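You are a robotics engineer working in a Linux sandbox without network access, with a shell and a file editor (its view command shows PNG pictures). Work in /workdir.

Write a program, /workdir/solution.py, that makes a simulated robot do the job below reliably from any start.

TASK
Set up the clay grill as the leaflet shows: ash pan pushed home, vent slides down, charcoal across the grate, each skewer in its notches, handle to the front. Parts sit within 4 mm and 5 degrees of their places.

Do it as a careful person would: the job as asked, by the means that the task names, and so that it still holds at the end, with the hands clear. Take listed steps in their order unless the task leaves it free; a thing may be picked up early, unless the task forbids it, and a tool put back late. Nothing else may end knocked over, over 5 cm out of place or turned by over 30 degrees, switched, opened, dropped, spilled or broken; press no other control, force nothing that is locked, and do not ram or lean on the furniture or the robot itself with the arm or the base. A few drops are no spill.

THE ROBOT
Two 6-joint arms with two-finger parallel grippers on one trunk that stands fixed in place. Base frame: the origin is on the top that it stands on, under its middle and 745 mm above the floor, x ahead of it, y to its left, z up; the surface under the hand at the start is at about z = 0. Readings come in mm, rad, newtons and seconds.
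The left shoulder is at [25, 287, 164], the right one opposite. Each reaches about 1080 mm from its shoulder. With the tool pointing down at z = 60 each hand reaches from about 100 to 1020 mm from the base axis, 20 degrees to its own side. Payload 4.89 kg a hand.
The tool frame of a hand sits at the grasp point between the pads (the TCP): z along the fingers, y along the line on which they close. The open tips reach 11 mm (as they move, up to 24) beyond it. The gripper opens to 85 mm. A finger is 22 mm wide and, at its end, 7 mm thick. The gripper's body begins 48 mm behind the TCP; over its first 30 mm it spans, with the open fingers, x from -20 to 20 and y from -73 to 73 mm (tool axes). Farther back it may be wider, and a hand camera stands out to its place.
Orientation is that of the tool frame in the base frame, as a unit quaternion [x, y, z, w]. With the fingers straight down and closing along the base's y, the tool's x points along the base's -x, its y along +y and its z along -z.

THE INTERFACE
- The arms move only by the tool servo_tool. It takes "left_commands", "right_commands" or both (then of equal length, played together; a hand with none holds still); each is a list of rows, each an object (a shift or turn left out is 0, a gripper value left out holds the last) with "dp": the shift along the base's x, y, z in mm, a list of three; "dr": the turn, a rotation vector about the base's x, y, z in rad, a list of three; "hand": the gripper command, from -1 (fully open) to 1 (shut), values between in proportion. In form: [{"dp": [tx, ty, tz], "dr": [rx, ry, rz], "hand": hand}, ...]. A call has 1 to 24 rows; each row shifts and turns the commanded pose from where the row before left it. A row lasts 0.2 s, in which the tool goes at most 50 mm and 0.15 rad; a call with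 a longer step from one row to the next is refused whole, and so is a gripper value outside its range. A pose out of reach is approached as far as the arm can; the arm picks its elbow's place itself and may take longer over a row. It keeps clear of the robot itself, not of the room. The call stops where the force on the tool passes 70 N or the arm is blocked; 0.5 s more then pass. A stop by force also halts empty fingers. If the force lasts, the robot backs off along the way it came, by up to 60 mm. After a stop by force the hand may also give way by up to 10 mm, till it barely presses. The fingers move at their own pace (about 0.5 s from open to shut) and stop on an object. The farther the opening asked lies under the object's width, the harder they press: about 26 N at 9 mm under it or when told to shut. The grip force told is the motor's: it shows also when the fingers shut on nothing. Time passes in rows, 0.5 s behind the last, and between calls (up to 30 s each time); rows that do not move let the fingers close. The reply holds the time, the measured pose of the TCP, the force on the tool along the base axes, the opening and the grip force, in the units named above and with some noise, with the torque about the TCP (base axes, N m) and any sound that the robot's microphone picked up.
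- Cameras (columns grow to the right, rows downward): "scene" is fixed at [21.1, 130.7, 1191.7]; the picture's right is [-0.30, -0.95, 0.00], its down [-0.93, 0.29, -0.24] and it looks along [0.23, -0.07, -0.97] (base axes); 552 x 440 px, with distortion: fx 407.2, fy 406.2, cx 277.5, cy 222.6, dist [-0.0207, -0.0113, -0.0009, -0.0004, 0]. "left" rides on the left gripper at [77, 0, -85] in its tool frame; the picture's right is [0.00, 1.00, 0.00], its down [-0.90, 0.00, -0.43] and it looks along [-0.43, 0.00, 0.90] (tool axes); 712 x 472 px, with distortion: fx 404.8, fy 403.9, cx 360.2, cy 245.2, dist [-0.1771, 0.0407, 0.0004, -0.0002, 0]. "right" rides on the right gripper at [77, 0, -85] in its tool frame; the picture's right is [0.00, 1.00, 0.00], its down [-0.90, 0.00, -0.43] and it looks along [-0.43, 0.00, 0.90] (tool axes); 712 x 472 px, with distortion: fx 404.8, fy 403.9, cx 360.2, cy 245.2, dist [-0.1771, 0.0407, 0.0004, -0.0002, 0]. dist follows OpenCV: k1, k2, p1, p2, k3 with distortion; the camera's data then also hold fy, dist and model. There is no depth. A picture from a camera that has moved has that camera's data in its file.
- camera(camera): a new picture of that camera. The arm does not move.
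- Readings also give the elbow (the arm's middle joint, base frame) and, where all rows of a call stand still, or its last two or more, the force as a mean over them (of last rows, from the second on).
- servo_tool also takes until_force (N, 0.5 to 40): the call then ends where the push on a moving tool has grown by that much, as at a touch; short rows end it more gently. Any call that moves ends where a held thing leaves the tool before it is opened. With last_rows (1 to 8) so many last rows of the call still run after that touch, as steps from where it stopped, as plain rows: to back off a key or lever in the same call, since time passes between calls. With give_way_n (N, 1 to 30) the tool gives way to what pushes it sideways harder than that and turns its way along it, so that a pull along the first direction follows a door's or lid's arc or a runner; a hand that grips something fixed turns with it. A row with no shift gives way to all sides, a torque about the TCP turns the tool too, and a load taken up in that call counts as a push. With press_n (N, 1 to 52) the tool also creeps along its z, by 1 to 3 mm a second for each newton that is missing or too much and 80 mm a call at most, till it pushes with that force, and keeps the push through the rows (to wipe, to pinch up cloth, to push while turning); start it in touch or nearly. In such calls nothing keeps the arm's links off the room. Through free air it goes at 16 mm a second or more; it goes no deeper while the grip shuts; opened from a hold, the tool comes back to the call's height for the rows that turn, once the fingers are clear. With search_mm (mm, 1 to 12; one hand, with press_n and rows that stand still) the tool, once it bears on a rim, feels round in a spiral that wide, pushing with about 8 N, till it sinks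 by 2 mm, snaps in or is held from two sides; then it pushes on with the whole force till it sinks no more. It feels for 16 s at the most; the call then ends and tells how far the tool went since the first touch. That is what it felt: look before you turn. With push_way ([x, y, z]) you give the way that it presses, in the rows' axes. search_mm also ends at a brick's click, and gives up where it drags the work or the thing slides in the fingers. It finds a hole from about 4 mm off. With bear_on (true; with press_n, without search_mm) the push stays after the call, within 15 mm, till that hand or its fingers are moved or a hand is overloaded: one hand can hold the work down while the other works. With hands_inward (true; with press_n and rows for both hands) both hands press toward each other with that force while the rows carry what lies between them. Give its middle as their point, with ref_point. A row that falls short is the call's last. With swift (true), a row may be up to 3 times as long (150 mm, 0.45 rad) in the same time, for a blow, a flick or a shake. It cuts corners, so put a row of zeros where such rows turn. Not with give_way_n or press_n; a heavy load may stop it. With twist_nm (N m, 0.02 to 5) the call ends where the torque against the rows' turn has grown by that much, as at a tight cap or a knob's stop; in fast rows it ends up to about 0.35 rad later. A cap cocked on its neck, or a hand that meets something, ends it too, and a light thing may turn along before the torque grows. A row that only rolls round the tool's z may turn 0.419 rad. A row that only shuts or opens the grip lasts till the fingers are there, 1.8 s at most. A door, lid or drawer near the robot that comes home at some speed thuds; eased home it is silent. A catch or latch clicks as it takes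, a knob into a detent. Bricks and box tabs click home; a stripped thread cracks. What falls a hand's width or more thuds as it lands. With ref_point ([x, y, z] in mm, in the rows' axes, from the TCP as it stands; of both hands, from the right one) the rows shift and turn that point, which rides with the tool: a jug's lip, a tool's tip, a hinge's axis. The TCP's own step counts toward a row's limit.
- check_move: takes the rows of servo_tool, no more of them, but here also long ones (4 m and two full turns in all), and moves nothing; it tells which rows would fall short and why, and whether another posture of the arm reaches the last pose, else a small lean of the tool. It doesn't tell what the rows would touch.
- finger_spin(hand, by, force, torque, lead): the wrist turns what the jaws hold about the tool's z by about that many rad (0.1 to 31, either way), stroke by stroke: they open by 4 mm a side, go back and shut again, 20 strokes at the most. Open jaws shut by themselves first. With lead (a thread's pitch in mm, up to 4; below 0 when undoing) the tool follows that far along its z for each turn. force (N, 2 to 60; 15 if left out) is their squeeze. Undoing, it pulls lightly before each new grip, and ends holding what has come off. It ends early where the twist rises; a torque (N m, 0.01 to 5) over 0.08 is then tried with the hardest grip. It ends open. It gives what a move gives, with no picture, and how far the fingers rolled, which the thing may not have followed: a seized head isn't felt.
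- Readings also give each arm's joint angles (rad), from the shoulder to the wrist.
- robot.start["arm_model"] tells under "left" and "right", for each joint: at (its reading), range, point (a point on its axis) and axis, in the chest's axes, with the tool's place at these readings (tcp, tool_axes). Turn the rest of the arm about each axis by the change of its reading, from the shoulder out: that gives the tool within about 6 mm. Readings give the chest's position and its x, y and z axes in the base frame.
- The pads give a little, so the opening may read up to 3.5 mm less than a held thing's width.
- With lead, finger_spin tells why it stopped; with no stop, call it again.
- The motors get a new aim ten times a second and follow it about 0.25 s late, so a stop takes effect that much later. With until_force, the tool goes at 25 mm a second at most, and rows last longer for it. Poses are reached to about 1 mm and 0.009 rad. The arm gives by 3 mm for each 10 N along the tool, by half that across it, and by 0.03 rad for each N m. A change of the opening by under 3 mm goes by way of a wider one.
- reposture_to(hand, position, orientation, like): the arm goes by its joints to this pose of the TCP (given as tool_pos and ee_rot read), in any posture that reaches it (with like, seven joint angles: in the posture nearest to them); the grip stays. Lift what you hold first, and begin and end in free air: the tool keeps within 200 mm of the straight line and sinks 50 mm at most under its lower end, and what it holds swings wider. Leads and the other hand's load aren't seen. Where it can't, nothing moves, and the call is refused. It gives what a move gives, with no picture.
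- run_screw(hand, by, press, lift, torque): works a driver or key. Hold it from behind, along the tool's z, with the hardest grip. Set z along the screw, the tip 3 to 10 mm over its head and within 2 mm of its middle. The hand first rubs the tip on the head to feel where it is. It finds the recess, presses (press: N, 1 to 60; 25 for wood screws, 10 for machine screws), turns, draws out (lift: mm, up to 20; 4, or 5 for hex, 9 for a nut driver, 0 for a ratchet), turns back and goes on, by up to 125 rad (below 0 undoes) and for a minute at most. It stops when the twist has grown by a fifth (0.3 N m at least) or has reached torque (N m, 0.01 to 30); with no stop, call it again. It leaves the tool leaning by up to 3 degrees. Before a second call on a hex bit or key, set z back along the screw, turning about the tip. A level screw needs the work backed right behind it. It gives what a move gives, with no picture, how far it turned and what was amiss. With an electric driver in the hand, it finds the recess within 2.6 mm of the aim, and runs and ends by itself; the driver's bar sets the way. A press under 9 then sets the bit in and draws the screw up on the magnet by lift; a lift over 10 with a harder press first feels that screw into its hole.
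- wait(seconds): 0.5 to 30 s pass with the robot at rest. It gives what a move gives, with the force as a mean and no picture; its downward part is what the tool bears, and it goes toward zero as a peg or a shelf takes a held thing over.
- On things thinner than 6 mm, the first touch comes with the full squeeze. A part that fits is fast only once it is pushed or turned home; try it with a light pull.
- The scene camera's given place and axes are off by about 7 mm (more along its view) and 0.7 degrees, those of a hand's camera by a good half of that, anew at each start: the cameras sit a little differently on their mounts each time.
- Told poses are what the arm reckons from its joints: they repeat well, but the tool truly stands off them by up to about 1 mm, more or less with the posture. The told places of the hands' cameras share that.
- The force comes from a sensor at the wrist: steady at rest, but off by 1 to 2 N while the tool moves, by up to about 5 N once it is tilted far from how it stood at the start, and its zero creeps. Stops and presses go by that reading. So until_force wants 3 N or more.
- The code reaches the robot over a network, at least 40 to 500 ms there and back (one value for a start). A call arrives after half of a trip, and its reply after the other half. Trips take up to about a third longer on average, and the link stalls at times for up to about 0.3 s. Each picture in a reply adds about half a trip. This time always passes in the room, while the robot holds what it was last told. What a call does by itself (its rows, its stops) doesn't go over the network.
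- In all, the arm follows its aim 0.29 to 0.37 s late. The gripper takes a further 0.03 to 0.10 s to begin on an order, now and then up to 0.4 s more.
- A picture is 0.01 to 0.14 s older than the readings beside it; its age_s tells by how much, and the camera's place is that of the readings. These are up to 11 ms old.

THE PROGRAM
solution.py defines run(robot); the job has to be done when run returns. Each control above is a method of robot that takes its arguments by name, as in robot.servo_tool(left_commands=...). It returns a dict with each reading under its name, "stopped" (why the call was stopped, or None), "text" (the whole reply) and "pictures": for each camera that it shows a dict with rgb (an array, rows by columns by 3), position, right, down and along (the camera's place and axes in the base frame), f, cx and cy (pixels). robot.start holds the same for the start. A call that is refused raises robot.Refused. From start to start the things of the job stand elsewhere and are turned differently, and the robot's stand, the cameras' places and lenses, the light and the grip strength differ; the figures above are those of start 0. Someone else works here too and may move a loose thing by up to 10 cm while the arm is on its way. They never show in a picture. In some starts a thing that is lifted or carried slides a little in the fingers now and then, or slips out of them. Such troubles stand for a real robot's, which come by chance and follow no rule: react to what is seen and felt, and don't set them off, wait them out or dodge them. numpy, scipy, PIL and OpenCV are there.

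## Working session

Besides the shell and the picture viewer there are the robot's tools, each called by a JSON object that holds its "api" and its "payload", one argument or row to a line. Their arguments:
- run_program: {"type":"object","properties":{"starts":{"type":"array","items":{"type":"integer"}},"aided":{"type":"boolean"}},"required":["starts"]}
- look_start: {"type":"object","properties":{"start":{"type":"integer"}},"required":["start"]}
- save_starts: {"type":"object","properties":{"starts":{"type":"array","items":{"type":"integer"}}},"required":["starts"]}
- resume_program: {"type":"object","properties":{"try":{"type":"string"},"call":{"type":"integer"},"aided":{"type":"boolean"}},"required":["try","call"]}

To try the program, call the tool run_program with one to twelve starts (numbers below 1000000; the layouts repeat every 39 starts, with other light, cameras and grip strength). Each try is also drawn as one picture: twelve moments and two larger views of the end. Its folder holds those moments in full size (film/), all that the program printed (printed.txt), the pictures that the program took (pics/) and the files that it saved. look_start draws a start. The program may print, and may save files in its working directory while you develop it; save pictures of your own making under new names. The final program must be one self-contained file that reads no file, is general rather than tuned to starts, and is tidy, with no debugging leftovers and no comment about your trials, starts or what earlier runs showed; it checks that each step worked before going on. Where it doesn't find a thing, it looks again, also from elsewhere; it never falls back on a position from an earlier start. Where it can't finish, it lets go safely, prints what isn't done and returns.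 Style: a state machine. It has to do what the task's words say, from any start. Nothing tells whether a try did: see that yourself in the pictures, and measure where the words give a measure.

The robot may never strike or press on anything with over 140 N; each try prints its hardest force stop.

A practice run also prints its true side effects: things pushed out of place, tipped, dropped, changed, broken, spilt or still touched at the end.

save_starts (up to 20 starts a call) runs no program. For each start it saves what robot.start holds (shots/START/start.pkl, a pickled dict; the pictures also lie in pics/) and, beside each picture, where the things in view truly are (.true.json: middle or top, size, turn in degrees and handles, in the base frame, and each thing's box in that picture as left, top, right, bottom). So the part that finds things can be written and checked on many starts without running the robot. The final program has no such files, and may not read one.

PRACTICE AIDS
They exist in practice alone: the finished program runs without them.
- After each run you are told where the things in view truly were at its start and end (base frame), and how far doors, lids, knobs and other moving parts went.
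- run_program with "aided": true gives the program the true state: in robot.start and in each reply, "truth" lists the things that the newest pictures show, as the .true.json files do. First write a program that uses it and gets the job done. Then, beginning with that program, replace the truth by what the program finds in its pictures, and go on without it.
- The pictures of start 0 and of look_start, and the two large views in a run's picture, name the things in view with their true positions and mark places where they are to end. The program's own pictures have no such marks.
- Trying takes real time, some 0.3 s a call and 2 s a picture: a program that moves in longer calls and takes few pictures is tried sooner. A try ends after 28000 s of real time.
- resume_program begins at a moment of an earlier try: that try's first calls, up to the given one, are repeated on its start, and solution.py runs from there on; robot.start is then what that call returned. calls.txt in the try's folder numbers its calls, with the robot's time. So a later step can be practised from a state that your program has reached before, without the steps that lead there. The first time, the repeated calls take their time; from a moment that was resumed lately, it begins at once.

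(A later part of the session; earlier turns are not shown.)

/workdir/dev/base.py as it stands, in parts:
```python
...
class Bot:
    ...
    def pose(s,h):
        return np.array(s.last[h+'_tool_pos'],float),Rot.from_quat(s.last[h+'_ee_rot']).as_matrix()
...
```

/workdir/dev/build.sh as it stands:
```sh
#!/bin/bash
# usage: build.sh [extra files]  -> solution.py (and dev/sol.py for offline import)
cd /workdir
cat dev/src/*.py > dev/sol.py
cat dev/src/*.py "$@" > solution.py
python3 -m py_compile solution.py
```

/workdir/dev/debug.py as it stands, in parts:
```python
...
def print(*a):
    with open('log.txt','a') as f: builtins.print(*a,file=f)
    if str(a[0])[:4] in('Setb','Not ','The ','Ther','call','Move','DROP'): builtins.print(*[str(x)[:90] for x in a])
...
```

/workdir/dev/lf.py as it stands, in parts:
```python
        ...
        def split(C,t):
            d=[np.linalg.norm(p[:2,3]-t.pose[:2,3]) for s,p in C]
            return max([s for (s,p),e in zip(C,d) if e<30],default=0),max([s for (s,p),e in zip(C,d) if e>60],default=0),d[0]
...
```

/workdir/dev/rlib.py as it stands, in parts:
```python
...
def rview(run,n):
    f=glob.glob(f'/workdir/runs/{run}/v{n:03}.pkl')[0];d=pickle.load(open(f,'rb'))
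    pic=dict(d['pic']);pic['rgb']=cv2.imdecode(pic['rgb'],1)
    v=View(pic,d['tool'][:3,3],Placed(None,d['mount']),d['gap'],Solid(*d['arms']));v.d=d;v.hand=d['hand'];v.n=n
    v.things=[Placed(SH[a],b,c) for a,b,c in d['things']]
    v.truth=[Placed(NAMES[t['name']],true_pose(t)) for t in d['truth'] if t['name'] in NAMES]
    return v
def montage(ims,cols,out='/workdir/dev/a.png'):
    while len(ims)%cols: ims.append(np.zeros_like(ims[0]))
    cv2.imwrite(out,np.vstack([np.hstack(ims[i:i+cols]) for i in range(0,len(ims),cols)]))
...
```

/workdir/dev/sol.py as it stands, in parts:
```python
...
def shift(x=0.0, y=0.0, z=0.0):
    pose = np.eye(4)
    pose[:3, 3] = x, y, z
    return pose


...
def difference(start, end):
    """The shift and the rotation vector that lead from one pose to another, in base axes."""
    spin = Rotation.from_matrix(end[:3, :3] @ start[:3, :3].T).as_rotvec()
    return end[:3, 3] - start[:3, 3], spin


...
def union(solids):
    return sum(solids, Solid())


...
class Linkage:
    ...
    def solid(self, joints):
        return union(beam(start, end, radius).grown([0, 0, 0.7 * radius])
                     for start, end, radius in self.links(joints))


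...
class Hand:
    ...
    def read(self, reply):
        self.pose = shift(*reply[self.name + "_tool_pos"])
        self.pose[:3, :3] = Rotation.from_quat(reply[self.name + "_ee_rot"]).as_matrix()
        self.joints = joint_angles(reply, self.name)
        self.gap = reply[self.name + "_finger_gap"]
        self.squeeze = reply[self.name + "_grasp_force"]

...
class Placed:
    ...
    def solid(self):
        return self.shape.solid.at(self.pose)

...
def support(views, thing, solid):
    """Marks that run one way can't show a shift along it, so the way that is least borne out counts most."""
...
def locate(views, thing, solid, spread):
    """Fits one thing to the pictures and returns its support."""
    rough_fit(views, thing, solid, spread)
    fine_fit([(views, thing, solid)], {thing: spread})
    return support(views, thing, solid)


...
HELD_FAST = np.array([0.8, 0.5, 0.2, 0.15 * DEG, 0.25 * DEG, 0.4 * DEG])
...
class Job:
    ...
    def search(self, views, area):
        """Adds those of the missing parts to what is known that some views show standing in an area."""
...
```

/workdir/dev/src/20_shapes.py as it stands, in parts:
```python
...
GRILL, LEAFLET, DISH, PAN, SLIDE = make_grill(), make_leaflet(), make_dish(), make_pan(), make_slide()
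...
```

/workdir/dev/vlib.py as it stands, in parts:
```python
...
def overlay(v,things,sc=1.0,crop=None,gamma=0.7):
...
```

```bash
cd /workdir; python3 - <<'E'
import glob,re
n=0
for f in sorted(glob.glob('runs/03[2359]_*/log.txt')+glob.glob('runs/046_*/log.txt')+glob.glob('runs/05[01]_*/log.txt')):
    L=open(f).read().split('\n');plan='';n+=1
    for i,l in enumerate(L):
        if ' PLAN ' in l: plan=re.sub(r'\[[^]]*\] ?','',l).split(' lean')[0].replace('PLAN ','')
        if l.startswith('Setback') and re.search('left the|no longer',l):
            mv=[re.sub(r'\.0','',x.strip())[6:].split(' ',1)[1] for x in L[i:i+6] if 'MOVED' in x]
            print(f.split('/')[1],plan[:34].ljust(34),l[9:].replace('hand stopped on its way: stopped in','')[:22],'|',mv[:1])
print(n)
E
```

```text
032_start20 log at -> left log right           the right  row 3 (righ | ['charcoal log [246, -197, 18] 17 tilt 0']
032_start26 rim frame at -> rim frame right    the right  row 1 (righ | []
033_start36 meatball skewer at -> meatball ske the right  row 8 (righ | ['meatball skewer [509, -301, 18] -102 tilt 45']
033_start52 log at -> middle log right         the right  row 9 (righ | ['charcoal log [324, -492, 18] 110 tilt 60']
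033_start56 log at -> middle log right         the right  row 3 (righ | ['charcoal log [110, -209, 18] -134 tilt 0']
033_start63 log at -> right log right          the right  row 6 (righ | ['charcoal log [179, -157, 18] 116 tilt 0']
035_start46 notched bar at -> front bar right  the right  row 9 (righ | []
039_start84 log at -> right log right          the right  row 3 (righ | ['charcoal log [227, -444, 18] 48 tilt 0']
039_start84 notched bar at -> front bar left   the left  row 2 (left  | []
039_start84 dumpling skewer at -> dumpling ske the right  row 2 (righ | ['dumpling skewer [609, -445, 13] 150 tilt 0']
039_start89 notched bar at -> front bar left   the left  row 2 (left  | ['notched bar [570, 268, 8] 84 tilt 0']
046_start100 log at -> right log left           the left  row 6 (left  | ['charcoal log [137, 165, 18] -106 tilt 0']
046_start97 log at -> right log right          the right  row 12 (rig | ['charcoal log [118, -115, 18] -59 tilt 0']
046_start97 log at -> right log right          the right  row 9 (righ | ['charcoal log [120, 19, 18] -66 tilt 60']
046_start97 rim frame at -> rim frame left     the left  row 3 (left  | []
046_start97 meatball skewer at -> meatball ske the right  row 3 (righ | ['meatball skewer [561, -258, 13] 118 tilt 90']
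046_start98 ash pan at -> ash pan left         the ash pan is no long | ['ash pan [279, 56, 15] -120 tilt 0']
046_start99 rim frame at -> rim frame left     the left  row 7 (left  | ['rim frame [442, 339, 13] -91 tilt 0']
046_start99 notched bar at -> back bar left    the left  row 7 (left  | ['notched bar [548, 351, 8] -83 tilt 0']
050_start102 dumpling skewer at -> dumpling ske the left  row 1 (left  | ['dumpling skewer [399, -303, 18] -60 tilt 0']
050_start108 log at -> left log right           the right  row 8 (righ | ['charcoal log [294, -235, 18] -116 tilt 120']
050_start109 log at -> middle log right         the right  row 6 (righ | ['charcoal log [276, -447, 18] 128 tilt 120']
050_start111 leek skewer at -> leek skewer righ the right  row 8 (righ | ['leek skewer [497, -360, 16] -85 tilt 46']
050_start112 log at -> right log right          the log is no longer h | ['charcoal log [367, -411, 18] 178 tilt 60']
051_start113 log at -> middle log right         the right  row 3 (righ | []
051_start115 ash pan at -> ash pan left         the left  row 6 (left  | ['ash pan [240, 129, 15] 170 tilt 0']
051_start122 log at -> middle log right         the right  row 3 (righ | []
051_start122 meatball skewer at -> meatball ske the right  row 1 (righ | []
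64
```

```bash
cd /workdir/dev; ./build.sh dev/debug.py; cp -r src src_053
```

```text
(no output)
```

{"api": "run_program", "payload": {
  "starts": [126,127,128,129,130,131,132,133,134,135,136,137],
  "aided": true
}}

```text
start 126: the program ran to its end; ended at 825 s after 414 calls; force stops 0; side effects: none; picture: runs/053_start126/film.png
truly, at the start (base frame, mm): clay grill middle [463.0, -75.0, 58.0], turned -92.0 degrees; ash pan middle [251.0, -63.0, 15.0], turned -70.0 degrees; fire grate middle [205.0, 207.0, 11.0], turned -57.0 degrees; charcoal log middle [279.0, -266.0, 18.0], turned -20.0 degrees; charcoal log middle [156.0, -257.0, 18.0], turned -55.0 degrees; vent slide middle [358.0, -268.0, 22.0], turned 3.0 degrees; vent slide middle [489.0, -246.0, 22.0], turned 77.0 degrees; rim frame middle [395.0, 208.0, 13.0], turned -89.0 degrees; notched bar middle [561.0, 137.0, 8.0], turned -89.0 degrees; notched bar middle [628.0, -211.0, 8.0], turned 78.0 degrees; dumpling skewer middle [427.0, -434.0, 18.0], turned -92.0 degrees; leek skewer middle [424.0, -486.0, 16.0], turned -92.0 degrees; meatball skewer middle [429.0, -382.0, 18.0], turned -92.0 degrees; leaflet middle [688.0, 147.0, 133.0], turned -89.0 degrees; square dish middle [428.0, -434.0, 6.0], turned -92.0 degrees
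truly, at the end (base frame, mm): clay grill middle [463.0, -75.0, 58.0], turned -92.0 degrees; ash pan middle [438.0, -73.0, 41.0], turned -92.0 degrees; fire grate middle [463.0, -75.0, 69.0], turned -92.0 degrees; charcoal log middle [465.0, -9.0, 82.0], turned 89.0 degrees; charcoal log middle [462.0, -141.0, 82.0], turned -90.0 degrees; charcoal log middle [464.0, -75.0, 82.0], turned 88.0 degrees; vent slide middle [467.0, 66.0, 52.0], turned 88.0 degrees; vent slide middle [459.0, -216.0, 52.0], turned -92.0 degrees; rim frame middle [463.0, -76.0, 116.0], turned -92.0 degrees; notched bar middle [409.0, -74.0, 127.0], turned -92.0 degrees; notched bar middle [519.0, -77.0, 127.0], turned 88.0 degrees; dumpling skewer middle [450.0, -9.0, 130.0], turned -91.0 degrees; leek skewer middle [445.0, -75.0, 130.0], turned -92.0 degrees; meatball skewer middle [444.0, -141.0, 130.0], turned -92.0 degrees
Setback: the leek skewer is not where it was seen
The grill is set up.
calls 414 pics 97 time 825.3 cpu 63.345397673

start 127: the program ran to its end; ended at 691 s after 391 calls; force stops 0; side effects: none; picture: runs/053_start127/film.png
truly, at the start (base frame, mm): clay grill middle [490.0, 5.0, 58.0], turned -97.0 degrees; ash pan middle [300.0, 61.0, 15.0], turned -93.0 degrees; fire grate middle [266.0, 280.0, 11.0], turned -77.0 degrees; charcoal log middle [266.0, -85.0, 18.0], turned -104.0 degrees; charcoal log middle [280.0, -166.0, 18.0], turned -80.0 degrees; charcoal log middle [260.0, -285.0, 18.0], turned -155.0 degrees; vent slide middle [380.0, -184.0, 22.0], turned 174.0 degrees; vent slide middle [477.0, -177.0, 22.0], turned 76.0 degrees; rim frame middle [434.0, 347.0, 13.0], turned 90.0 degrees; notched bar middle [553.0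, 322.0, 8.0], turned -99.0 degrees; notched bar middle [655.0, -338.0, 8.0], turned -61.0 degrees; dumpling skewer middle [444.0, -314.0, 18.0], turned -91.0 degrees; leek skewer middle [460.0, -446.0, 11.0], turned 113.0 degrees; meatball skewer middle [445.0, -262.0, 18.0], turned -91.0 degrees; leaflet middle [691.0, 273.0, 133.0], turned -90.0 degrees; square dish middle [446.0, -314.0, 6.0], turned -91.0 degrees
truly, at the end (base frame, mm): clay grill middle [490.0, 5.0, 58.0], turned -97.0 degrees; ash pan middle [465.0, 7.0, 41.0], turned -97.0 degrees; fire grate middle [491.0, 5.0, 69.0], turned -97.0 degrees; charcoal log middle [499.0, 71.0, 82.0], turned -96.0 degrees; charcoal log middle [484.0, -61.0, 82.0], turned -96.0 degrees; charcoal log middle [490.0, 5.0, 82.0], turned -97.0 degrees; vent slide middle [507.0, 145.0, 52.0], turned 83.0 degrees; vent slide middle [474.0, -135.0, 52.0], turned -97.0 degrees; rim frame middle [491.0, 4.0, 116.0], turned 83.0 degrees; notched bar middle [546.0, -2.0, 127.0], turned -97.0 degrees; notched bar middle [436.0, 10.0, 127.0], turned -97.0 degrees; dumpling skewer middle [482.0, 71.0, 130.0], turned -96.0 degrees; leek skewer middle [472.0, 6.0, 130.0], turned -97.0 degrees; meatball skewer middle [465.0, -59.0, 130.0], turned -97.0 degrees
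The grill is set up.
calls 391 pics 89 time 690.8 cpu 58.655189394

start 128: the program ran to its end; ended at 1018 s after 513 calls; force stops 0; side effects: none; picture: runs/053_start128/film.png
truly, at the start (base frame, mm): clay grill middle [460.0, 30.0, 58.0], turned -90.0 degrees; ash pan middle [271.0, 80.0, 15.0], turned 161.0 degrees; fire grate middle [195.0, 327.0, 11.0], turned -88.0 degrees; charcoal log middle [222.0, -113.0, 18.0], turned 70.0 degrees; charcoal log middle [265.0, -262.0, 18.0], turned 119.0 degrees; charcoal log middle [195.0, -381.0, 18.0], turned 150.0 degrees; vent slide middle [331.0, -123.0, 22.0], turned -69.0 degrees; vent slide middle [459.0, -172.0, 22.0], turned 152.0 degrees; rim frame middle [391.0, 450.0, 13.0], turned -108.0 degrees; notched bar middle [568.0, 260.0, 8.0], turned 84.0 degrees; notched bar middle [605.0, -108.0, 8.0], turned -114.0 degrees; dumpling skewer middle [425.0, -315.0, 18.0], turned -90.0 degrees; leek skewer middle [425.0, -367.0, 16.0], turned -90.0 degrees; meatball skewer middle [425.0, -263.0, 18.0], turned -90.0 degrees; leaflet middle [699.0, 280.0, 133.0], turned -90.0 degrees; square dish middle [427.0, -315.0, 6.0], turned -90.0 degrees
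truly, at the end (base frame, mm): clay grill middle [460.0, 30.0, 58.0], turned -90.0 degrees; ash pan middle [434.0, 31.0, 41.0], turned -90.0 degrees; fire grate middle [461.0, 30.0, 69.0], turned 90.0 degrees; charcoal log middle [462.0, 96.0, 82.0], turned 90.0 degrees; charcoal log middle [460.0, -35.0, 82.0], turned 90.0 degrees; charcoal log middle [460.0, 30.0, 82.0], turned 90.0 degrees; vent slide middle [461.0, -111.0, 52.0], turned -90.0 degrees; vent slide middle [460.0, 171.0, 52.0], turned 90.0 degrees; rim frame middle [460.0, 30.0, 116.0], turned -90.0 degrees; notched bar middle [405.0, 30.0, 127.0], turned 90.0 degrees; notched bar middle [515.0, 31.0, 127.0], turned -90.0 degrees; dumpling skewer middle [442.0, 96.0, 130.0], turned -90.0 degrees; leek skewer middle [443.0, 30.0, 130.0], turned -90.0 degrees; meatball skewer middle [445.0, -37.0, 130.0], turned -90.0 degrees
Setback: the vent slide is not where it was seen
Setback: the left hand stopped on its way: stopped in row 7 (left hand): the held thing left the to
Setback: the right hand stopped on its way: stopped in row 1 (right hand): the held thing left the 
The grill is set up.
calls 513 pics 113 time 1018.0 cpu 80.990998803

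start 129: the program ran to its end; ended at 920 s after 455 calls; force stops 0; side effects: none; picture: runs/053_start129/film.png
truly, at the start (base frame, mm): clay grill middle [485.0, 50.0, 58.0], turned -88.0 degrees; ash pan middle [279.0, 20.0, 15.0], turned 91.0 degrees; fire grate middle [284.0, 379.0, 11.0], turned -92.0 degrees; charcoal log middle [57.0, -154.0, 18.0], turned -25.0 degrees; charcoal log middle [191.0, -132.0, 18.0], turned -50.0 degrees; charcoal log middle [184.0, -252.0, 18.0], turned -127.0 degrees; vent slide middle [299.0, -114.0, 22.0], turned 128.0 degrees; vent slide middle [397.0, -183.0, 22.0], turned -165.0 degrees; rim frame middle [429.0, 339.0, 13.0], turned -92.0 degrees; notched bar middle [543.0, 349.0, 8.0], turned -96.0 degrees; notched bar middle [615.0, -206.0, 8.0], turned 79.0 degrees; dumpling skewer middle [374.0, -350.0, 18.0], turned -77.0 degrees; leek skewer middle [386.0, -401.0, 16.0], turned -77.0 degrees; meatball skewer middle [397.0, -279.0, 18.0], turned 116.0 degrees; leaflet middle [678.0, 242.0, 133.0], turned -90.0 degrees; square dish middle [376.0, -350.0, 6.0], turned -77.0 degrees
truly, at the end (base frame, mm): clay grill middle [485.0, 50.0, 58.0], turned -88.0 degrees; ash pan middle [460.0, 50.0, 41.0], turned -88.0 degrees; fire grate middle [486.0, 50.0, 69.0], turned -88.0 degrees; charcoal log middle [490.0, -15.0, 82.0], turned -88.0 degrees; charcoal log middle [482.0, 118.0, 82.0], turned -87.0 degrees; charcoal log middle [484.0, 50.0, 82.0], turned -88.0 degrees; vent slide middle [480.0, 191.0, 52.0], turned 92.0 degrees; vent slide middle [492.0, -90.0, 52.0], turned -88.0 degrees; rim frame middle [486.0, 51.0, 116.0], turned -88.0 degrees; notched bar middle [430.0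, 47.0, 127.0], turned -88.0 degrees; notched bar middle [540.0, 53.0, 127.0], turned 92.0 degrees; dumpling skewer middle [466.0, 116.0, 130.0], turned -87.0 degrees; leek skewer middle [467.0, 49.0, 130.0], turned -87.0 degrees; meatball skewer middle [472.0, -16.0, 130.0], turned -88.0 degrees
Setback: the log is not where it was seen
Setback: the right hand stopped on its way: the arm fell short
Setback: the left hand stopped on its way: the arm fell short
Setback: the left hand stopped on its way: the arm fell short
Setback: the log is not where it was seen
The grill is set up.
calls 455 pics 99 time 920.0 cpu 64.75182072

start 130: the program ran to its end; ended at 699 s after 381 calls; force stops 0; side effects: none; picture: runs/053_start130/film.png
truly, at the start (base frame, mm): clay grill middle [475.0, 33.0, 58.0], turned -93.0 degrees; ash pan middle [270.0, 49.0, 15.0], turned -84.0 degrees; fire grate middle [218.0, 288.0, 11.0], turned -116.0 degrees; charcoal log middle [291.0, -102.0, 18.0], turned -24.0 degrees; charcoal log middle [362.0, -264.0, 18.0], turned -118.0 degrees; charcoal log middle [238.0, -369.0, 18.0], turned 106.0 degrees; vent slide middle [372.0, -140.0, 22.0], turned -101.0 degrees; vent slide middle [539.0, -183.0, 22.0], turned -155.0 degrees; rim frame middle [420.0, 348.0, 13.0], turned -101.0 degrees; notched bar middle [552.0, 326.0, 8.0], turned -85.0 degrees; notched bar middle [681.0, -77.0, 8.0], turned 126.0 degrees; dumpling skewer middle [546.0, -339.0, 18.0], turned -91.0 degrees; leek skewer middle [530.0, -404.0, 16.0], turned -88.0 degrees; meatball skewer middle [548.0, -287.0, 18.0], turned -91.0 degrees; leaflet middle [692.0, 281.0, 133.0], turned -92.0 degrees; square dish middle [548.0, -339.0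, 6.0], turned -91.0 degrees
truly, at the end (base frame, mm): clay grill middle [475.0, 33.0, 58.0], turned -93.0 degrees; ash pan middle [450.0, 34.0, 41.0], turned -93.0 degrees; fire grate middle [475.0, 33.0, 69.0], turned -93.0 degrees; charcoal log middle [471.0, -33.0, 82.0], turned -94.0 degrees; charcoal log middle [479.0, 99.0, 82.0], turned -94.0 degrees; charcoal log middle [476.0, 33.0, 82.0], turned 87.0 degrees; vent slide middle [468.0, -108.0, 52.0], turned -93.0 degrees; vent slide middle [484.0, 173.0, 52.0], turned 87.0 degrees; rim frame middle [476.0, 32.0, 116.0], turned -93.0 degrees; notched bar middle [530.0, 28.0, 127.0], turned -93.0 degrees; notched bar middle [421.0, 35.0, 127.0], turned 87.0 degrees; dumpling skewer middle [462.0, 98.0, 130.0], turned -93.0 degrees; leek skewer middle [457.0, 33.0, 130.0], turned -93.0 degrees; meatball skewer middle [455.0, -33.0, 130.0], turned -93.0 degrees
Setback: the log is not where it was seen
The grill is set up.
calls 381 pics 90 time 699.0 cpu 59.778814366

start 131: the program ran to its end; ended at 750 s after 376 calls; force stops 0; side effects: none; picture: runs/053_start131/film.png
truly, at the start (base frame, mm): clay grill middle [442.0, -261.0, 58.0], turned -88.0 degrees; ash pan middle [253.0, -249.0, 15.0], turned -110.0 degrees; fire grate middle [183.0, 13.0, 11.0], turned -77.0 degrees; charcoal log middle [267.0, -413.0, 18.0], turned -111.0 degrees; charcoal log middle [179.0, -537.0, 18.0], turned 98.0 degrees; charcoal log middle [327.0, -595.0, 18.0], turned 154.0 degrees; vent slide middle [341.0, -496.0, 22.0], turned -125.0 degrees; vent slide middle [432.0, -461.0, 22.0], turned 114.0 degrees; rim frame middle [375.0, 50.0, 13.0], turned -83.0 degrees; notched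 bar middle [500.0, 68.0, 8.0], turned -86.0 degrees; notched bar middle [620.0, -393.0, 8.0], turned -70.0 degrees; dumpling skewer middle [495.0, -629.0, 18.0], turned -94.0 degrees; leek skewer middle [491.0, -681.0, 16.0], turned -94.0 degrees; meatball skewer middle [498.0, -577.0, 18.0], turned -94.0 degrees; leaflet middle [676.0, -14.0, 133.0], turned -90.0 degrees
truly, at the end (base frame, mm): clay grill middle [442.0, -261.0, 58.0], turned -88.0 degrees; ash pan middle [417.0, -262.0, 41.0], turned -88.0 degrees; fire grate middle [442.0, -261.0, 69.0], turned -88.0 degrees; charcoal log middle [445.0, -327.0, 82.0], turned -86.0 degrees; charcoal log middle [444.0, -260.0, 82.0], turned 92.0 degrees; charcoal log middle [441.0, -195.0, 82.0], turned -88.0 degrees; vent slide middle [438.0, -121.0, 52.0], turned 92.0 degrees; vent slide middle [446.0, -402.0, 52.0], turned -88.0 degrees; rim frame middle [443.0, -260.0, 116.0], turned -88.0 degrees; notched bar middle [388.0, -261.0, 127.0], turned -89.0 degrees; notched bar middle [498.0, -258.0, 127.0], turned -89.0 degrees; dumpling skewer middle [424.0, -195.0, 130.0], turned -88.0 degrees; leek skewer middle [425.0, -260.0, 130.0], turned -88.0 degrees; meatball skewer middle [428.0, -326.0, 130.0], turned -88.0 degrees; panel holder middle [425.0, 450.0, 13.0], turned -90.0 degrees
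The grill is set up.
calls 376 pics 84 time 750.4 cpu 54.612064071

start 132: the program ran to its end; ended at 845 s after 498 calls; force stops 0; side effects: none; picture: runs/053_start132/film.png
truly, at the start (base frame, mm): clay grill middle [419.0, 96.0, 58.0], turned -90.0 degrees; ash pan middle [243.0, 118.0, 15.0], turned -84.0 degrees; fire grate middle [245.0, 368.0, 11.0], turned -94.0 degrees; charcoal log middle [256.0, -13.0, 18.0], turned -91.0 degrees; charcoal log middle [150.0, -62.0, 18.0], turned 167.0 degrees; charcoal log middle [197.0, -166.0, 18.0], turned 129.0 degrees; vent slide middle [325.0, -142.0, 22.0], turned -94.0 degrees; vent slide middle [487.0, -116.0, 22.0], turned 100.0 degrees; rim frame middle [402.0, 423.0, 13.0], turned -87.0 degrees; notched bar middle [507.0, 380.0, 8.0], turned -90.0 degrees; notched bar middle [610.0, -102.0, 8.0], turned 69.0 degrees; dumpling skewer middle [395.0, -308.0, 18.0], turned -86.0 degrees; leek skewer middle [399.0, -360.0, 16.0], turned -86.0 degrees; meatball skewer middle [392.0, -256.0, 18.0], turned -86.0 degrees; leaflet middle [642.0, 327.0, 133.0], turned -90.0 degrees; square dish middle [397.0, -308.0, 6.0], turned -86.0 degrees
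truly, at the end (base frame, mm): clay grill middle [419.0, 95.0, 58.0], turned -90.0 degrees; ash pan middle [393.0, 95.0, 41.0], turned -90.0 degrees; fire grate middle [418.0, 97.0, 69.0], turned -90.0 degrees; charcoal log middle [417.0, 162.0, 82.0], turned -89.0 degrees; charcoal log middle [418.0, 97.0, 82.0], turned 90.0 degrees; charcoal log middle [419.0, 31.0, 82.0], turned 91.0 degrees; vent slide middle [420.0, -45.0, 52.0], turned -90.0 degrees; vent slide middle [417.0, 236.0, 52.0], turned 90.0 degrees; rim frame middle [418.0, 95.0, 116.0], turned -89.0 degrees; notched bar middle [472.0, 96.0, 127.0], turned -89.0 degrees; notched bar middle [363.0, 95.0, 127.0], turned 91.0 degrees; dumpling skewer middle [402.0, 162.0, 130.0], turned -89.0 degrees; leek skewer middle [402.0, 96.0, 130.0], turned -89.0 degrees; meatball skewer middle [403.0, 30.0, 130.0], turned -89.0 degrees
Setback: the rim frame lies 10 mm and 3 degrees off its place
Setback: the notched bar stays 9 mm short of its place
Setback: the meatball skewer lies 3 mm and 1 degrees off its place
Not done: rim frame
calls 498 pics 118 time 844.9 cpu 78.5268917

start 133: the program ran to its end; ended at 744 s after 430 calls; force stops 0; side effects: none; picture: runs/053_start133/film.png
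truly, at the start (base frame, mm): clay grill middle [497.0, -58.0, 58.0], turned -86.0 degrees; ash pan middle [273.0, -42.0, 15.0], turned -94.0 degrees; fire grate middle [232.0, 292.0, 11.0], turned 76.0 degrees; charcoal log middle [180.0, -181.0, 18.0], turned 119.0 degrees; charcoal log middle [171.0, -266.0, 18.0], turned -100.0 degrees; charcoal log middle [197.0, -363.0, 18.0], turned -90.0 degrees; vent slide middle [277.0, -232.0, 22.0], turned -66.0 degrees; vent slide middle [527.0, -278.0, 22.0], turned -5.0 degrees; rim frame middle [427.0, 254.0, 13.0], turned -93.0 degrees; notched bar middle [554.0, 261.0, 8.0], turned -101.0 degrees; notched bar middle [660.0, -302.0, 8.0], turned 60.0 degrees; dumpling skewer middle [441.0, -451.0, 18.0], turned -87.0 degrees; leek skewer middle [443.0, -503.0, 16.0], turned -87.0 degrees; meatball skewer middle [438.0, -399.0, 18.0], turned -87.0 degrees; leaflet middle [697.0, 108.0, 133.0], turned -90.0 degrees; square dish middle [442.0, -451.0, 6.0], turned -87.0 degrees
truly, at the end (base frame, mm): clay grill middle [497.0, -58.0, 58.0], turned -86.0 degrees; ash pan middle [472.0, -60.0, 41.0], turned -86.0 degrees; fire grate middle [497.0, -57.0, 69.0], turned 94.0 degrees; charcoal log middle [492.0, 10.0, 82.0], turned -86.0 degrees; charcoal log middle [503.0, -122.0, 82.0], turned -85.0 degrees; charcoal log middle [498.0, -57.0, 82.0], turned -85.0 degrees; vent slide middle [508.0, -198.0, 52.0], turned -86.0 degrees; vent slide middle [487.0, 83.0, 52.0], turned 94.0 degrees; rim frame middle [498.0, -57.0, 116.0], turned -86.0 degrees; notched bar middle [444.0, -61.0, 127.0], turned -86.0 degrees; notched bar middle [553.0, -53.0, 127.0], turned 94.0 degrees; dumpling skewer middle [476.0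, 9.0, 130.0], turned -86.0 degrees; leek skewer middle [479.0, -59.0, 130.0], turned -86.0 degrees; meatball skewer middle [486.0, -123.0, 130.0], turned -86.0 degrees; pine panel middle [406.0, 650.0, 78.0], turned -90.0 degrees; maple panel middle [355.0, 650.0, 78.0], turned -90.0 degrees
Setback: the right hand stopped on its way: stopped in row 9 (right hand): the held thing left the 
Setback: the log is not where it was seen
Setback: the right hand stopped on its way: the arm fell short
The grill is set up.
calls 430 pics 100 time 744.4 cpu 64.270219734

start 134: the program ran to its end; ended at 840 s after 460 calls; force stops 0; side effects: none; picture: runs/053_start134/film.png
truly, at the start (base frame, mm): clay grill middle [460.0, 30.0, 58.0], turned -90.0 degrees; ash pan middle [248.0, 64.0, 15.0], turned 74.0 degrees; fire grate middle [235.0, 323.0, 11.0], turned -68.0 degrees; charcoal log middle [228.0, -132.0, 18.0], turned -178.0 degrees; charcoal log middle [343.0, -392.0, 18.0], turned 134.0 degrees; charcoal log middle [107.0, -206.0, 18.0], turned -134.0 degrees; vent slide middle [381.0, -186.0, 22.0], turned -75.0 degrees; vent slide middle [455.0, -160.0, 22.0], turned -146.0 degrees; rim frame middle [432.0, 350.0, 13.0], turned -100.0 degrees; notched bar middle [573.0, 366.0, 8.0], turned -85.0 degrees; notched bar middle [651.0, -130.0, 8.0], turned 144.0 degrees; dumpling skewer middle [534.0, -352.0, 18.0], turned -104.0 degrees; leek skewer middle [521.0, -402.0, 16.0], turned -104.0 degrees; meatball skewer middle [547.0, -301.0, 18.0], turned -104.0 degrees; leaflet middle [699.0, 282.0, 133.0], turned -90.0 degrees; square dish middle [535.0, -352.0, 6.0], turned -104.0 degrees
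truly, at the end (base frame, mm): clay grill middle [460.0, 30.0, 58.0], turned -90.0 degrees; ash pan middle [435.0, 29.0, 41.0], turned -90.0 degrees; fire grate middle [459.0, 29.0, 69.0], turned -90.0 degrees; charcoal log middle [461.0, -37.0, 82.0], turned -90.0 degrees; charcoal log middle [461.0, 95.0, 82.0], turned -90.0 degrees; charcoal log middle [460.0, 29.0, 82.0], turned -90.0 degrees; vent slide middle [460.0, 171.0, 52.0], turned 90.0 degrees; vent slide middle [460.0, -111.0, 52.0], turned -90.0 degrees; rim frame middle [460.0, 30.0, 116.0], turned -90.0 degrees; notched bar middle [405.0, 29.0, 127.0], turned -90.0 degrees; notched bar middle [515.0, 29.0, 127.0], turned 90.0 degrees; dumpling skewer middle [445.0, 94.0, 130.0], turned -90.0 degrees; leek skewer middle [444.0, 29.0, 130.0], turned -90.0 degrees; meatball skewer middle [444.0, -37.0, 130.0], turned -90.0 degrees
Setback: the log is not where it was seen
Setback: the right hand stopped on its way: stopped in row 6 (right hand): the held thing left the 
Setback: the left hand stopped on its way: stopped in row 2 (left hand): the held thing left the to
Setback: the left hand stopped on its way: stopped in row 2 (left hand): the held thing left the to
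The grill is set up.
calls 460 pics 116 time 839.5 cpu 73.514915771

start 135: the program ran to its end; ended at 745 s after 373 calls; force stops 0; side effects: none; picture: runs/053_start135/film.png
truly, at the start (base frame, mm): clay grill middle [503.0, 34.0, 58.0], turned -96.0 degrees; ash pan middle [268.0, 47.0, 15.0], turned -107.0 degrees; fire grate middle [215.0, 311.0, 11.0], turned -85.0 degrees; charcoal log middle [349.0, -111.0, 18.0], turned -56.0 degrees; charcoal log middle [245.0, -339.0, 18.0], turned 171.0 degrees; vent slide middle [252.0, -93.0, 22.0], turned -99.0 degrees; vent slide middle [442.0, -172.0, 22.0], turned 103.0 degrees; rim frame middle [399.0, 328.0, 13.0], turned -84.0 degrees; notched bar middle [564.0, 356.0, 8.0], turned -84.0 degrees; notched bar middle [720.0, -314.0, 8.0], turned 101.0 degrees; dumpling skewer middle [468.0, -354.0, 18.0], turned 76.0 degrees; leek skewer middle [437.0, -399.0, 16.0], turned -104.0 degrees; meatball skewer middle [462.0, -298.0, 18.0], turned -104.0 degrees; leaflet middle [699.0, 280.0, 133.0], turned -90.0 degrees; square dish middle [451.0, -349.0, 6.0], turned -104.0 degrees
truly, at the end (base frame, mm): clay grill middle [503.0, 34.0, 58.0], turned -96.0 degrees; ash pan middle [478.0, 36.0, 41.0], turned -96.0 degrees; fire grate middle [503.0, 34.0, 69.0], turned -96.0 degrees; charcoal log middle [509.0, 99.0, 82.0], turned -96.0 degrees; charcoal log middle [497.0, -32.0, 82.0], turned -98.0 degrees; charcoal log middle [503.0, 34.0, 82.0], turned -96.0 degrees; vent slide middle [489.0, -107.0, 52.0], turned -96.0 degrees; vent slide middle [519.0, 174.0, 52.0], turned 84.0 degrees; rim frame middle [503.0, 34.0, 116.0], turned -96.0 degrees; notched bar middle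 [558.0, 28.0, 127.0], turned -96.0 degrees; notched bar middle [448.0, 39.0, 127.0], turned 84.0 degrees; dumpling skewer middle [493.0, 101.0, 130.0], turned -96.0 degrees; leek skewer middle [486.0, 35.0, 130.0], turned -96.0 degrees; meatball skewer middle [481.0, -30.0, 130.0], turned -96.0 degrees
The grill is set up.
calls 373 pics 85 time 744.3 cpu 56.242135165

start 136: the program ran to its end; ended at 734 s after 380 calls; force stops 0; side effects: none; picture: runs/053_start136/film.png
truly, at the start (base frame, mm): clay grill middle [479.0, 33.0, 58.0], turned 71.0 degrees; ash pan middle [261.0, 6.0, 15.0], turned -93.0 degrees; fire grate middle [209.0, 259.0, 11.0], turned -118.0 degrees; charcoal log middle [222.0, -183.0, 18.0], turned -61.0 degrees; charcoal log middle [243.0, -424.0, 18.0], turned -21.0 degrees; charcoal log middle [65.0, -232.0, 18.0], turned -38.0 degrees; vent slide middle [383.0, -154.0, 22.0], turned -89.0 degrees; vent slide middle [514.0, -160.0, 22.0], turned 108.0 degrees; rim frame middle [422.0, 343.0, 13.0], turned -95.0 degrees; notched bar middle [565.0, 369.0, 8.0], turned -97.0 degrees; notched bar middle [664.0, -206.0, 8.0], turned -110.0 degrees; dumpling skewer middle [426.0, -315.0, 18.0], turned -90.0 degrees; leek skewer middle [530.0, -467.0, 11.0], turned 85.0 degrees; meatball skewer middle [426.0, -263.0, 18.0], turned -90.0 degrees; square dish middle [427.0, -315.0, 6.0], turned -90.0 degrees; leaflet middle [699.0, 280.0, 133.0], turned -90.0 degrees
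truly, at the end (base frame, mm): clay grill middle [479.0, 33.0, 58.0], turned 71.0 degrees; ash pan middle [503.0, 25.0, 41.0], turned 71.0 degrees; fire grate middle [478.0, 32.0, 69.0], turned -109.0 degrees; charcoal log middle [458.0, -30.0, 82.0], turned -108.0 degrees; charcoal log middle [477.0, 33.0, 82.0], turned 72.0 degrees; charcoal log middle [499.0, 96.0, 82.0], turned -110.0 degrees; vent slide middle [433.0, -100.0, 52.0], turned -109.0 degrees; rim frame middle [480.0, 33.0, 116.0], turned -109.0 degrees; notched bar middle [532.0, 16.0, 127.0], turned -109.0 degrees; notched bar middle [428.0, 51.0, 127.0], turned -109.0 degrees; dumpling skewer middle [472.0, -35.0, 130.0], turned 71.0 degrees; leek skewer middle [494.0, 29.0, 130.0], turned 72.0 degrees; meatball skewer middle [515.0, 90.0, 130.0], turned 71.0 degrees
The grill is set up.
calls 380 pics 85 time 733.7 cpu 55.93419555

start 137: the program ran to its end; ended at 947 s after 452 calls; force stops 0; side effects: none; picture: runs/053_start137/film.png
truly, at the start (base frame, mm): clay grill middle [484.0, 49.0, 58.0], turned -87.0 degrees; ash pan middle [280.0, 83.0, 15.0], turned 72.0 degrees; fire grate middle [221.0, 321.0, 11.0], turned -106.0 degrees; charcoal log middle [239.0, -197.0, 18.0], turned 18.0 degrees; charcoal log middle [109.0, -294.0, 18.0], turned -135.0 degrees; charcoal log middle [403.0, -459.0, 18.0], turned 174.0 degrees; vent slide middle [380.0, -131.0, 22.0], turned 128.0 degrees; vent slide middle [505.0, -165.0, 22.0], turned 80.0 degrees; rim frame middle [437.0, 360.0, 13.0], turned -82.0 degrees; notched bar middle [573.0, 350.0, 8.0], turned -89.0 degrees; notched bar middle [697.0, -165.0, 8.0], turned 88.0 degrees; dumpling skewer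 middle [425.0, -315.0, 18.0], turned -90.0 degrees; leek skewer middle [425.0, -367.0, 16.0], turned -90.0 degrees; meatball skewer middle [425.0, -263.0, 18.0], turned -90.0 degrees; leaflet middle [699.0, 280.0, 133.0], turned -90.0 degrees; square dish middle [427.0, -315.0, 6.0], turned -90.0 degrees
truly, at the end (base frame, mm): clay grill middle [484.0, 49.0, 58.0], turned -87.0 degrees; ash pan middle [459.0, 47.0, 41.0], turned -86.0 degrees; fire grate middle [485.0, 49.0, 69.0], turned 93.0 degrees; charcoal log middle [481.0, 114.0, 82.0], turned 93.0 degrees; charcoal log middle [484.0, 49.0, 82.0], turned -87.0 degrees; charcoal log middle [488.0, -18.0, 82.0], turned -87.0 degrees; vent slide middle [475.0, 190.0, 52.0], turned 93.0 degrees; vent slide middle [493.0, -91.0, 52.0], turned -87.0 degrees; rim frame middle [485.0, 48.0, 116.0], turned -87.0 degrees; notched bar middle [430.0, 46.0, 127.0], turned -86.0 degrees; notched bar middle [540.0, 52.0, 127.0], turned 93.0 degrees; dumpling skewer middle [465.0, 113.0, 130.0], turned -87.0 degrees; leek skewer middle [467.0, 48.0, 130.0], turned -87.0 degrees; meatball skewer middle [471.0, -18.0, 130.0], turned -87.0 degrees
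Setback: the grate is not where it was seen
Setback: the right hand stopped before the log: the arm fell short
Setback: the right hand stopped before the log: the arm fell short
The grill is set up.
calls 452 pics 99 time 946.9 cpu 63.322453484
```

```bash
cd /workdir; awk '/PLAN rim/{p=1} /PLAN dumpling/{p=0} p' runs/053_start132/log.txt | sed -E 's/last=\[[^]]*\] //' | cut -c1-190 | head -48; cd dev; python3 fin.py ../runs/053_* | tail -13
```

```text
[201 t=379] PLAN rim frame at [401.3 423.1   0. ] -> rim frame left lean 0 x [-1.  0. -0.] open 44 cost 5.2 cpu 0.2
    fit v[50] rim frame s=0.99 d=[0.4 0.3 0.1] r=[0. 0. 0.] vs truth [-0.3  0.4 -0.4] yaw -0.2 tilt 0.0/0
    fit v[50, 51] rim frame s=0.98 d=[0.1 0.1 0.1] r=[0. 0. 0.] vs truth [-0.2  0.4 -0.4] yaw -0.2 tilt 0.0/0
    gap 21.6 42.1
    fit v[52] rim frame held s=0.85 d=[-3.3 -0.4 -1.9] r=[0.4 0.2 0.1] vs truth [0.  3.6 1.2] yaw -0.4 tilt 0.2/0
    fit v[52] grill s=0.80 d=[-0.5 -0.2  0.2] r=[0.  0.  0.1] vs truth [-0.9  0.3  5.1] yaw 0.5 tilt 0.0/0
    fit v[52, 53] rim frame held s=0.84 d=[-2.5 -0.   0.5] r=[ 0.   0.6 -0. ] vs truth [0.6 5.8 0.2] yaw -0.4 tilt 0.6/0
    fit v[53] grill s=0.84 d=[0.  0.1 0.4] r=[ 0.  0. -0.] vs truth [-0.9  0.4  5.3] yaw 0.5 tilt 0.0/0
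    fit v[52, 53, 54] rim frame held s=0.80 d=[-1.6 -0.  -0.2] r=[ 0.1 -0.3 -0. ] vs truth [0.3 7.8 0.9] yaw -0.4 tilt 0.3/1
    fit v[54] grill s=0.84 d=[ 0.  -0.2  0.2] r=[0. 0. 0.] vs truth [-0.9  0.2  5.1] yaw 0.5 tilt 0.0/0
      stop: stopped in row 8 (left hand): touch [ 0.2 -0.1 -1.9] at [ 0.   0.3 10.1] [0.1 0.5 0.1] []
    seated off [ 0.   0.3 10.1] [0.1 0.5 0.1] squeeze 41.4 tries 0
    fit v[55, 56] grill s=1.00 d=[ 1.2 -0.  -0.5] r=[ 0.   0.  -0.1] vs truth [0.3 0.2 4.3] yaw 0.5 tilt 0.0/0
    fit v[55, 56] rim frame s=0.97 d=[-0.7 -7.6  6.3] r=[2.7 0.5 0.3] vs truth [0.7 0.  0.8] yaw -0.3 tilt 2.7/3
    fit v[55, 56, 57, 58] grill s=0.99 d=[-0.4 -0.  -0.8] r=[0. 0. 0.] vs truth [-0.1  0.2  4. ] yaw 0.5 tilt 0.0/0
    fit v[55, 56, 57, 58] rim frame s=0.96 d=[-0.3 -7.6  6. ] r=[2.8 0.2 0.2] vs truth [ 0.7 -0.   0.5] yaw -0.3 tilt 2.8/3
Setback: the rim frame lies 10 mm and 3 degrees off its place
    fit v[59] grill s=0.98 d=[ 0.  -1.  -2.5] r=[ 0.  0. -0.] vs truth [-0.1 -0.8  2.4] yaw 0.5 tilt 0.0/0
[237 t=433] sight_grill up to v59 [] []
[237 t=433] PLAN notched bar at [ 610.1 -101.8    0. ] -> back bar right lean 0 x [-1.  0. -0.] open 30 cost 6.6 cpu 2.3
    fit v[60] notched bar s=0.83 d=[-0.3 -0.5  0.9] r=[0.  0.  0.1] vs truth [-0.1 -0.2  0.9] yaw 0.4 tilt 0.0/0
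    fit v[60, 61] notched bar s=0.86 d=[ 0.1 -0.1  0.5] r=[0. 0. 0.] vs truth [-0.1 -0.4  1.4] yaw 0.4 tilt 0.0/0
    gap 12.0 41.7
    fit v[62] notched bar held s=0.85 d=[0.3 0.1 0. ] r=[-0.1  0.2  0.2] vs truth [-0.7 -1.2  1.4] yaw 0.4 tilt 0.2/0
    fit v[62] rim frame s=0.99 d=[-1.2 -0.1  0.2] r=[0. 0. 0.] vs truth [-0.6 -0.2  0.7] yaw -0.3 tilt 2.8/3
      stop: stopped in row 7 (right hand): touch [0.9 0.5 1.8] at [0.3 0.1 5.7] [-0.1 -0.5  0.1] []
    not seated, try 1
    fit v[63] notched bar held s=0.70 d=[-0.3 -0.1  0. ] r=[ 0.1 -0.9  0.1] vs truth [-0.9 -0.3 -0.7] yaw -0.3 tilt 1.5/4
    fit v[63] rim frame s=0.99 d=[-0.   1.1 -0.1] r=[0.  0.  0.2] vs truth [-0.6 -0.   0.5] yaw -0.1 tilt 2.8/3
      stop: stopped in row 6 (right hand): touch [ 0.7  0.6 -0.7] at [-0.  -0.2  6.9] [ 0.  -0.  -0.2] []
    not seated, try 2
    fit v[64] notched bar held s=0.69 d=[-0.1  0.  -0.3] r=[-0.  -0.8 -0. ] vs truth [-0.1 -0.5 -0.9] yaw 0.3 tilt 1.0/3
    fit v[64] rim frame s=0.99 d=[ 0.1  0.8 -0.2] r=[-0. -0.  0.] vs truth [-0.5 -0.3  0.4] yaw -0.1 tilt 2.8/3
      stop: stopped in row 8 (right hand): touch [ 1.3 -0.8  1.4] at [ 0.7 -0.1  5.6] [-0.  -0.  -0.1] []
    not seated, try 3
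    fit v[65] notched bar held s=0.75 d=[ 0.1 -0.  -0.1] r=[-0.1 -0.5  0.1] vs truth [ 0.1 -0.1  0.2] yaw 0.1 tilt 0.4/3
    fit v[65] rim frame s=0.99 d=[ 0.1 -0.   0.1] r=[0.  0.  0.1] vs truth [-0.4 -0.3  0.7] yaw 0.0 tilt 2.8/3
      stop: stopped in row 6 (right hand): touch [0.5 0.  0. ] at [-0.6  0.3  8.2] [ 0.1  0.2 -0.1] []
    not seated, try 4
    fit v[66] notched bar held s=0.94 d=[-0.5  0.4 -1.8] r=[-0.8 -2.9 -0.3] vs truth [-1.  -0.5  0.8] yaw -0.2 tilt 2.7/4
    fit v[66] rim frame s=0.99 d=[0.2 0.4 0.1] r=[-0.   0.   0.1] vs truth [-1.2  0.1  0.6] yaw 0.1 tilt 2.8/3
    fit v[66, 67] notched bar held s=0.94 d=[ 0.3  0.1 -0.2] r=[-0.4 -0.2 -0. ] vs truth [-0.7 -0.2  1.1] yaw -0.5 tilt 0.6/1
    fit v[67] rim frame s=0.99 d=[ 0.2  0.  -0.1] r=[ 0.  0. -0.] vs truth [-1.   0.1  0.4] yaw 0.1 tilt 2.8/3
      stop: stopped in row 6 (right hand): touch [ 0.2  0.2 -1. ] at [-0.1  0.6  6.5] [-0.2  0.2  0.1] []
    not seated, try 5
    fit v[68] notched bar held s=0.77 d=[ 0.1 -0.1 -0. ] r=[-0.2 -0.5  0.1] vs truth [-0.9 -0.5  0.6] yaw 0.1 tilt 0.3/2
    fit v[68] rim frame s=0.99 d=[-0.4  0.6  0. ] r=[-0.   0.   0.1] vs truth [-1.4 -0.3  0.6] yaw 0.1 tilt 2.8/3
      stop: stopped in row 6 (right hand): touch [ 0.8 -0.3  1.5] at [-0.  -0.4  8.8] [ 0.3  0.1 -0. ] []
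ash pan           mean [ 0.1 -0.5 -0. ] sd [0.7 0.4 0.3] max 1.6
right vent slide  mean [ 0.3  0.6 -0.1] sd [0.5 0.5 0.3] max 1.6
left vent slide   mean [23.1  0.3 -0.1] sd [77.9  0.8  0.3] max 281.5
grate             mean [-0.3  0.2 -0.1] sd [0.7 0.7 0.3] max 2.2
left log          mean [-0.3  0.2  0.2] sd [1.  1.  0.5] max 2.2
right log         mean [-0.2  0.9  0.1] sd [0.9 0.8 1.2] max 2.5
middle log        mean [-0.3  0.4  0.1] sd [0.7 0.9 0.3] max 2.2
rim frame         mean [ 0.1  0.4 -0. ] sd [0.7 0.8 0.4] max 1.4
back bar          mean [-0.   0.3 -0.1] sd [0.9 1.  0.4] max 2.2
front bar         mean [ 0.3  0.4 -0. ] sd [0.9 0.8 0.4] max 2.2
dumpling skewer   mean [0.1 0.4 0.2] sd [1.2 0.9 0.4] max 2.5
leek skewer       mean [ 0.2 -0.7  0.1] sd [0.9 0.8 0.4] max 1.9
meatball skewer   mean [-0.1  0.4 -0. ] sd [1.  0.7 0.4] max 2.0
```

```bash
cd /workdir/dev; export OMP_NUM_THREADS=1 OPENBLAS_NUM_THREADS=1
cat > fr.py <<'E'
from rlib import *
v=rview('053_start132',52);t=[t for t in v.things if t.held][0];solid=union(o.solid() for o in v.things if not o.held and o.shape is not DISH)
P=t.pose.copy()
for dx in (-8,-6,-4,-3,-2,-1,0,1,2,4):
    t.pose=shift(dx)@P;s0=support([v],t,solid);s=locate([v],t,solid,HELD_FAST);print(dx,np.round(s0,2),np.round(s,2),difference(P,t.pose)[0])
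t.pose=P;a=overlay(v,[t],1.3);t.pose=shift(-3.3,-0.4,-1.9)@P;montage([a,overlay(v,[t],1.3)],2)
E
python3 fr.py; grep -n "def make_frame" -A16 src/20_shapes.py
```

```text
-8 [ 0.27 88.68] [ 0.62 85.81] [-7.26 -0.38 -0.93]
-6 [ 0.42 81.57] [ 0.6  80.59] [-5.93 -0.37 -0.93]
-4 [ 0.26 91.05] [ 0.78 87.61] [-3.28 -0.47 -1.62]
-3 [ 0.45 90.62] [ 0.63 89.99] [-3.23 -0.35 -0.98]
-2 [ 0.35 89.83] [ 0.64 90.  ] [-3.24 -0.34 -0.99]
-1 [ 0.22 90.93] [ 0.65 90.13] [ 0.37 -0.34 -0.98]
0 [ 0.41 93.59] [ 0.65 90.12] [ 0.37 -0.33 -0.96]
1 [ 0.41 87.64] [ 0.66 90.12] [ 0.38 -0.33 -0.95]
2 [ 0.29 81.59] [ 0.65 90.12] [ 0.38 -0.34 -0.92]
4 [ 0.3  81.05] [ 0.39 74.98] [ 4.09 -0.34 -1.01]
153:def make_frame():
154-    plate = ring(129, 71.5, 107, 49.5, (12, 16))
155-    skirt = ring(129, 71.5, 126.5, 69, (0, 12))
156-    pockets = union(box((108, 127), (y - 9.6, y + 9.6), (16, 25)) for y in (-55, 55))
157-    look = 12, 3, [("black", 1, plate)]
158-    return Shape("rim frame", plate + skirt + doubled(pockets), look, symmetry=2)
159-
160-
161-def make_bar():
162-    ticks = -123, -72.7, -59.3, -6.7, 6.7, 59.3, 72.7, 123
163-    teeth = union(box(ticks[i:i + 2], 6, (9, 16)) for i in range(0, 8, 2))
164-    look = 16, 2, [("steel", 1, box(123, 6, 1))]
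165-    return Shape("notched bar", box(123, 6, (0, 9)) + teeth, look, tops(teeth), outline=0.3,
166-                 spacing=2.5, symmetry=2)
167-
168-
169-def make_skewer(name, tint, radius, beaded):
```

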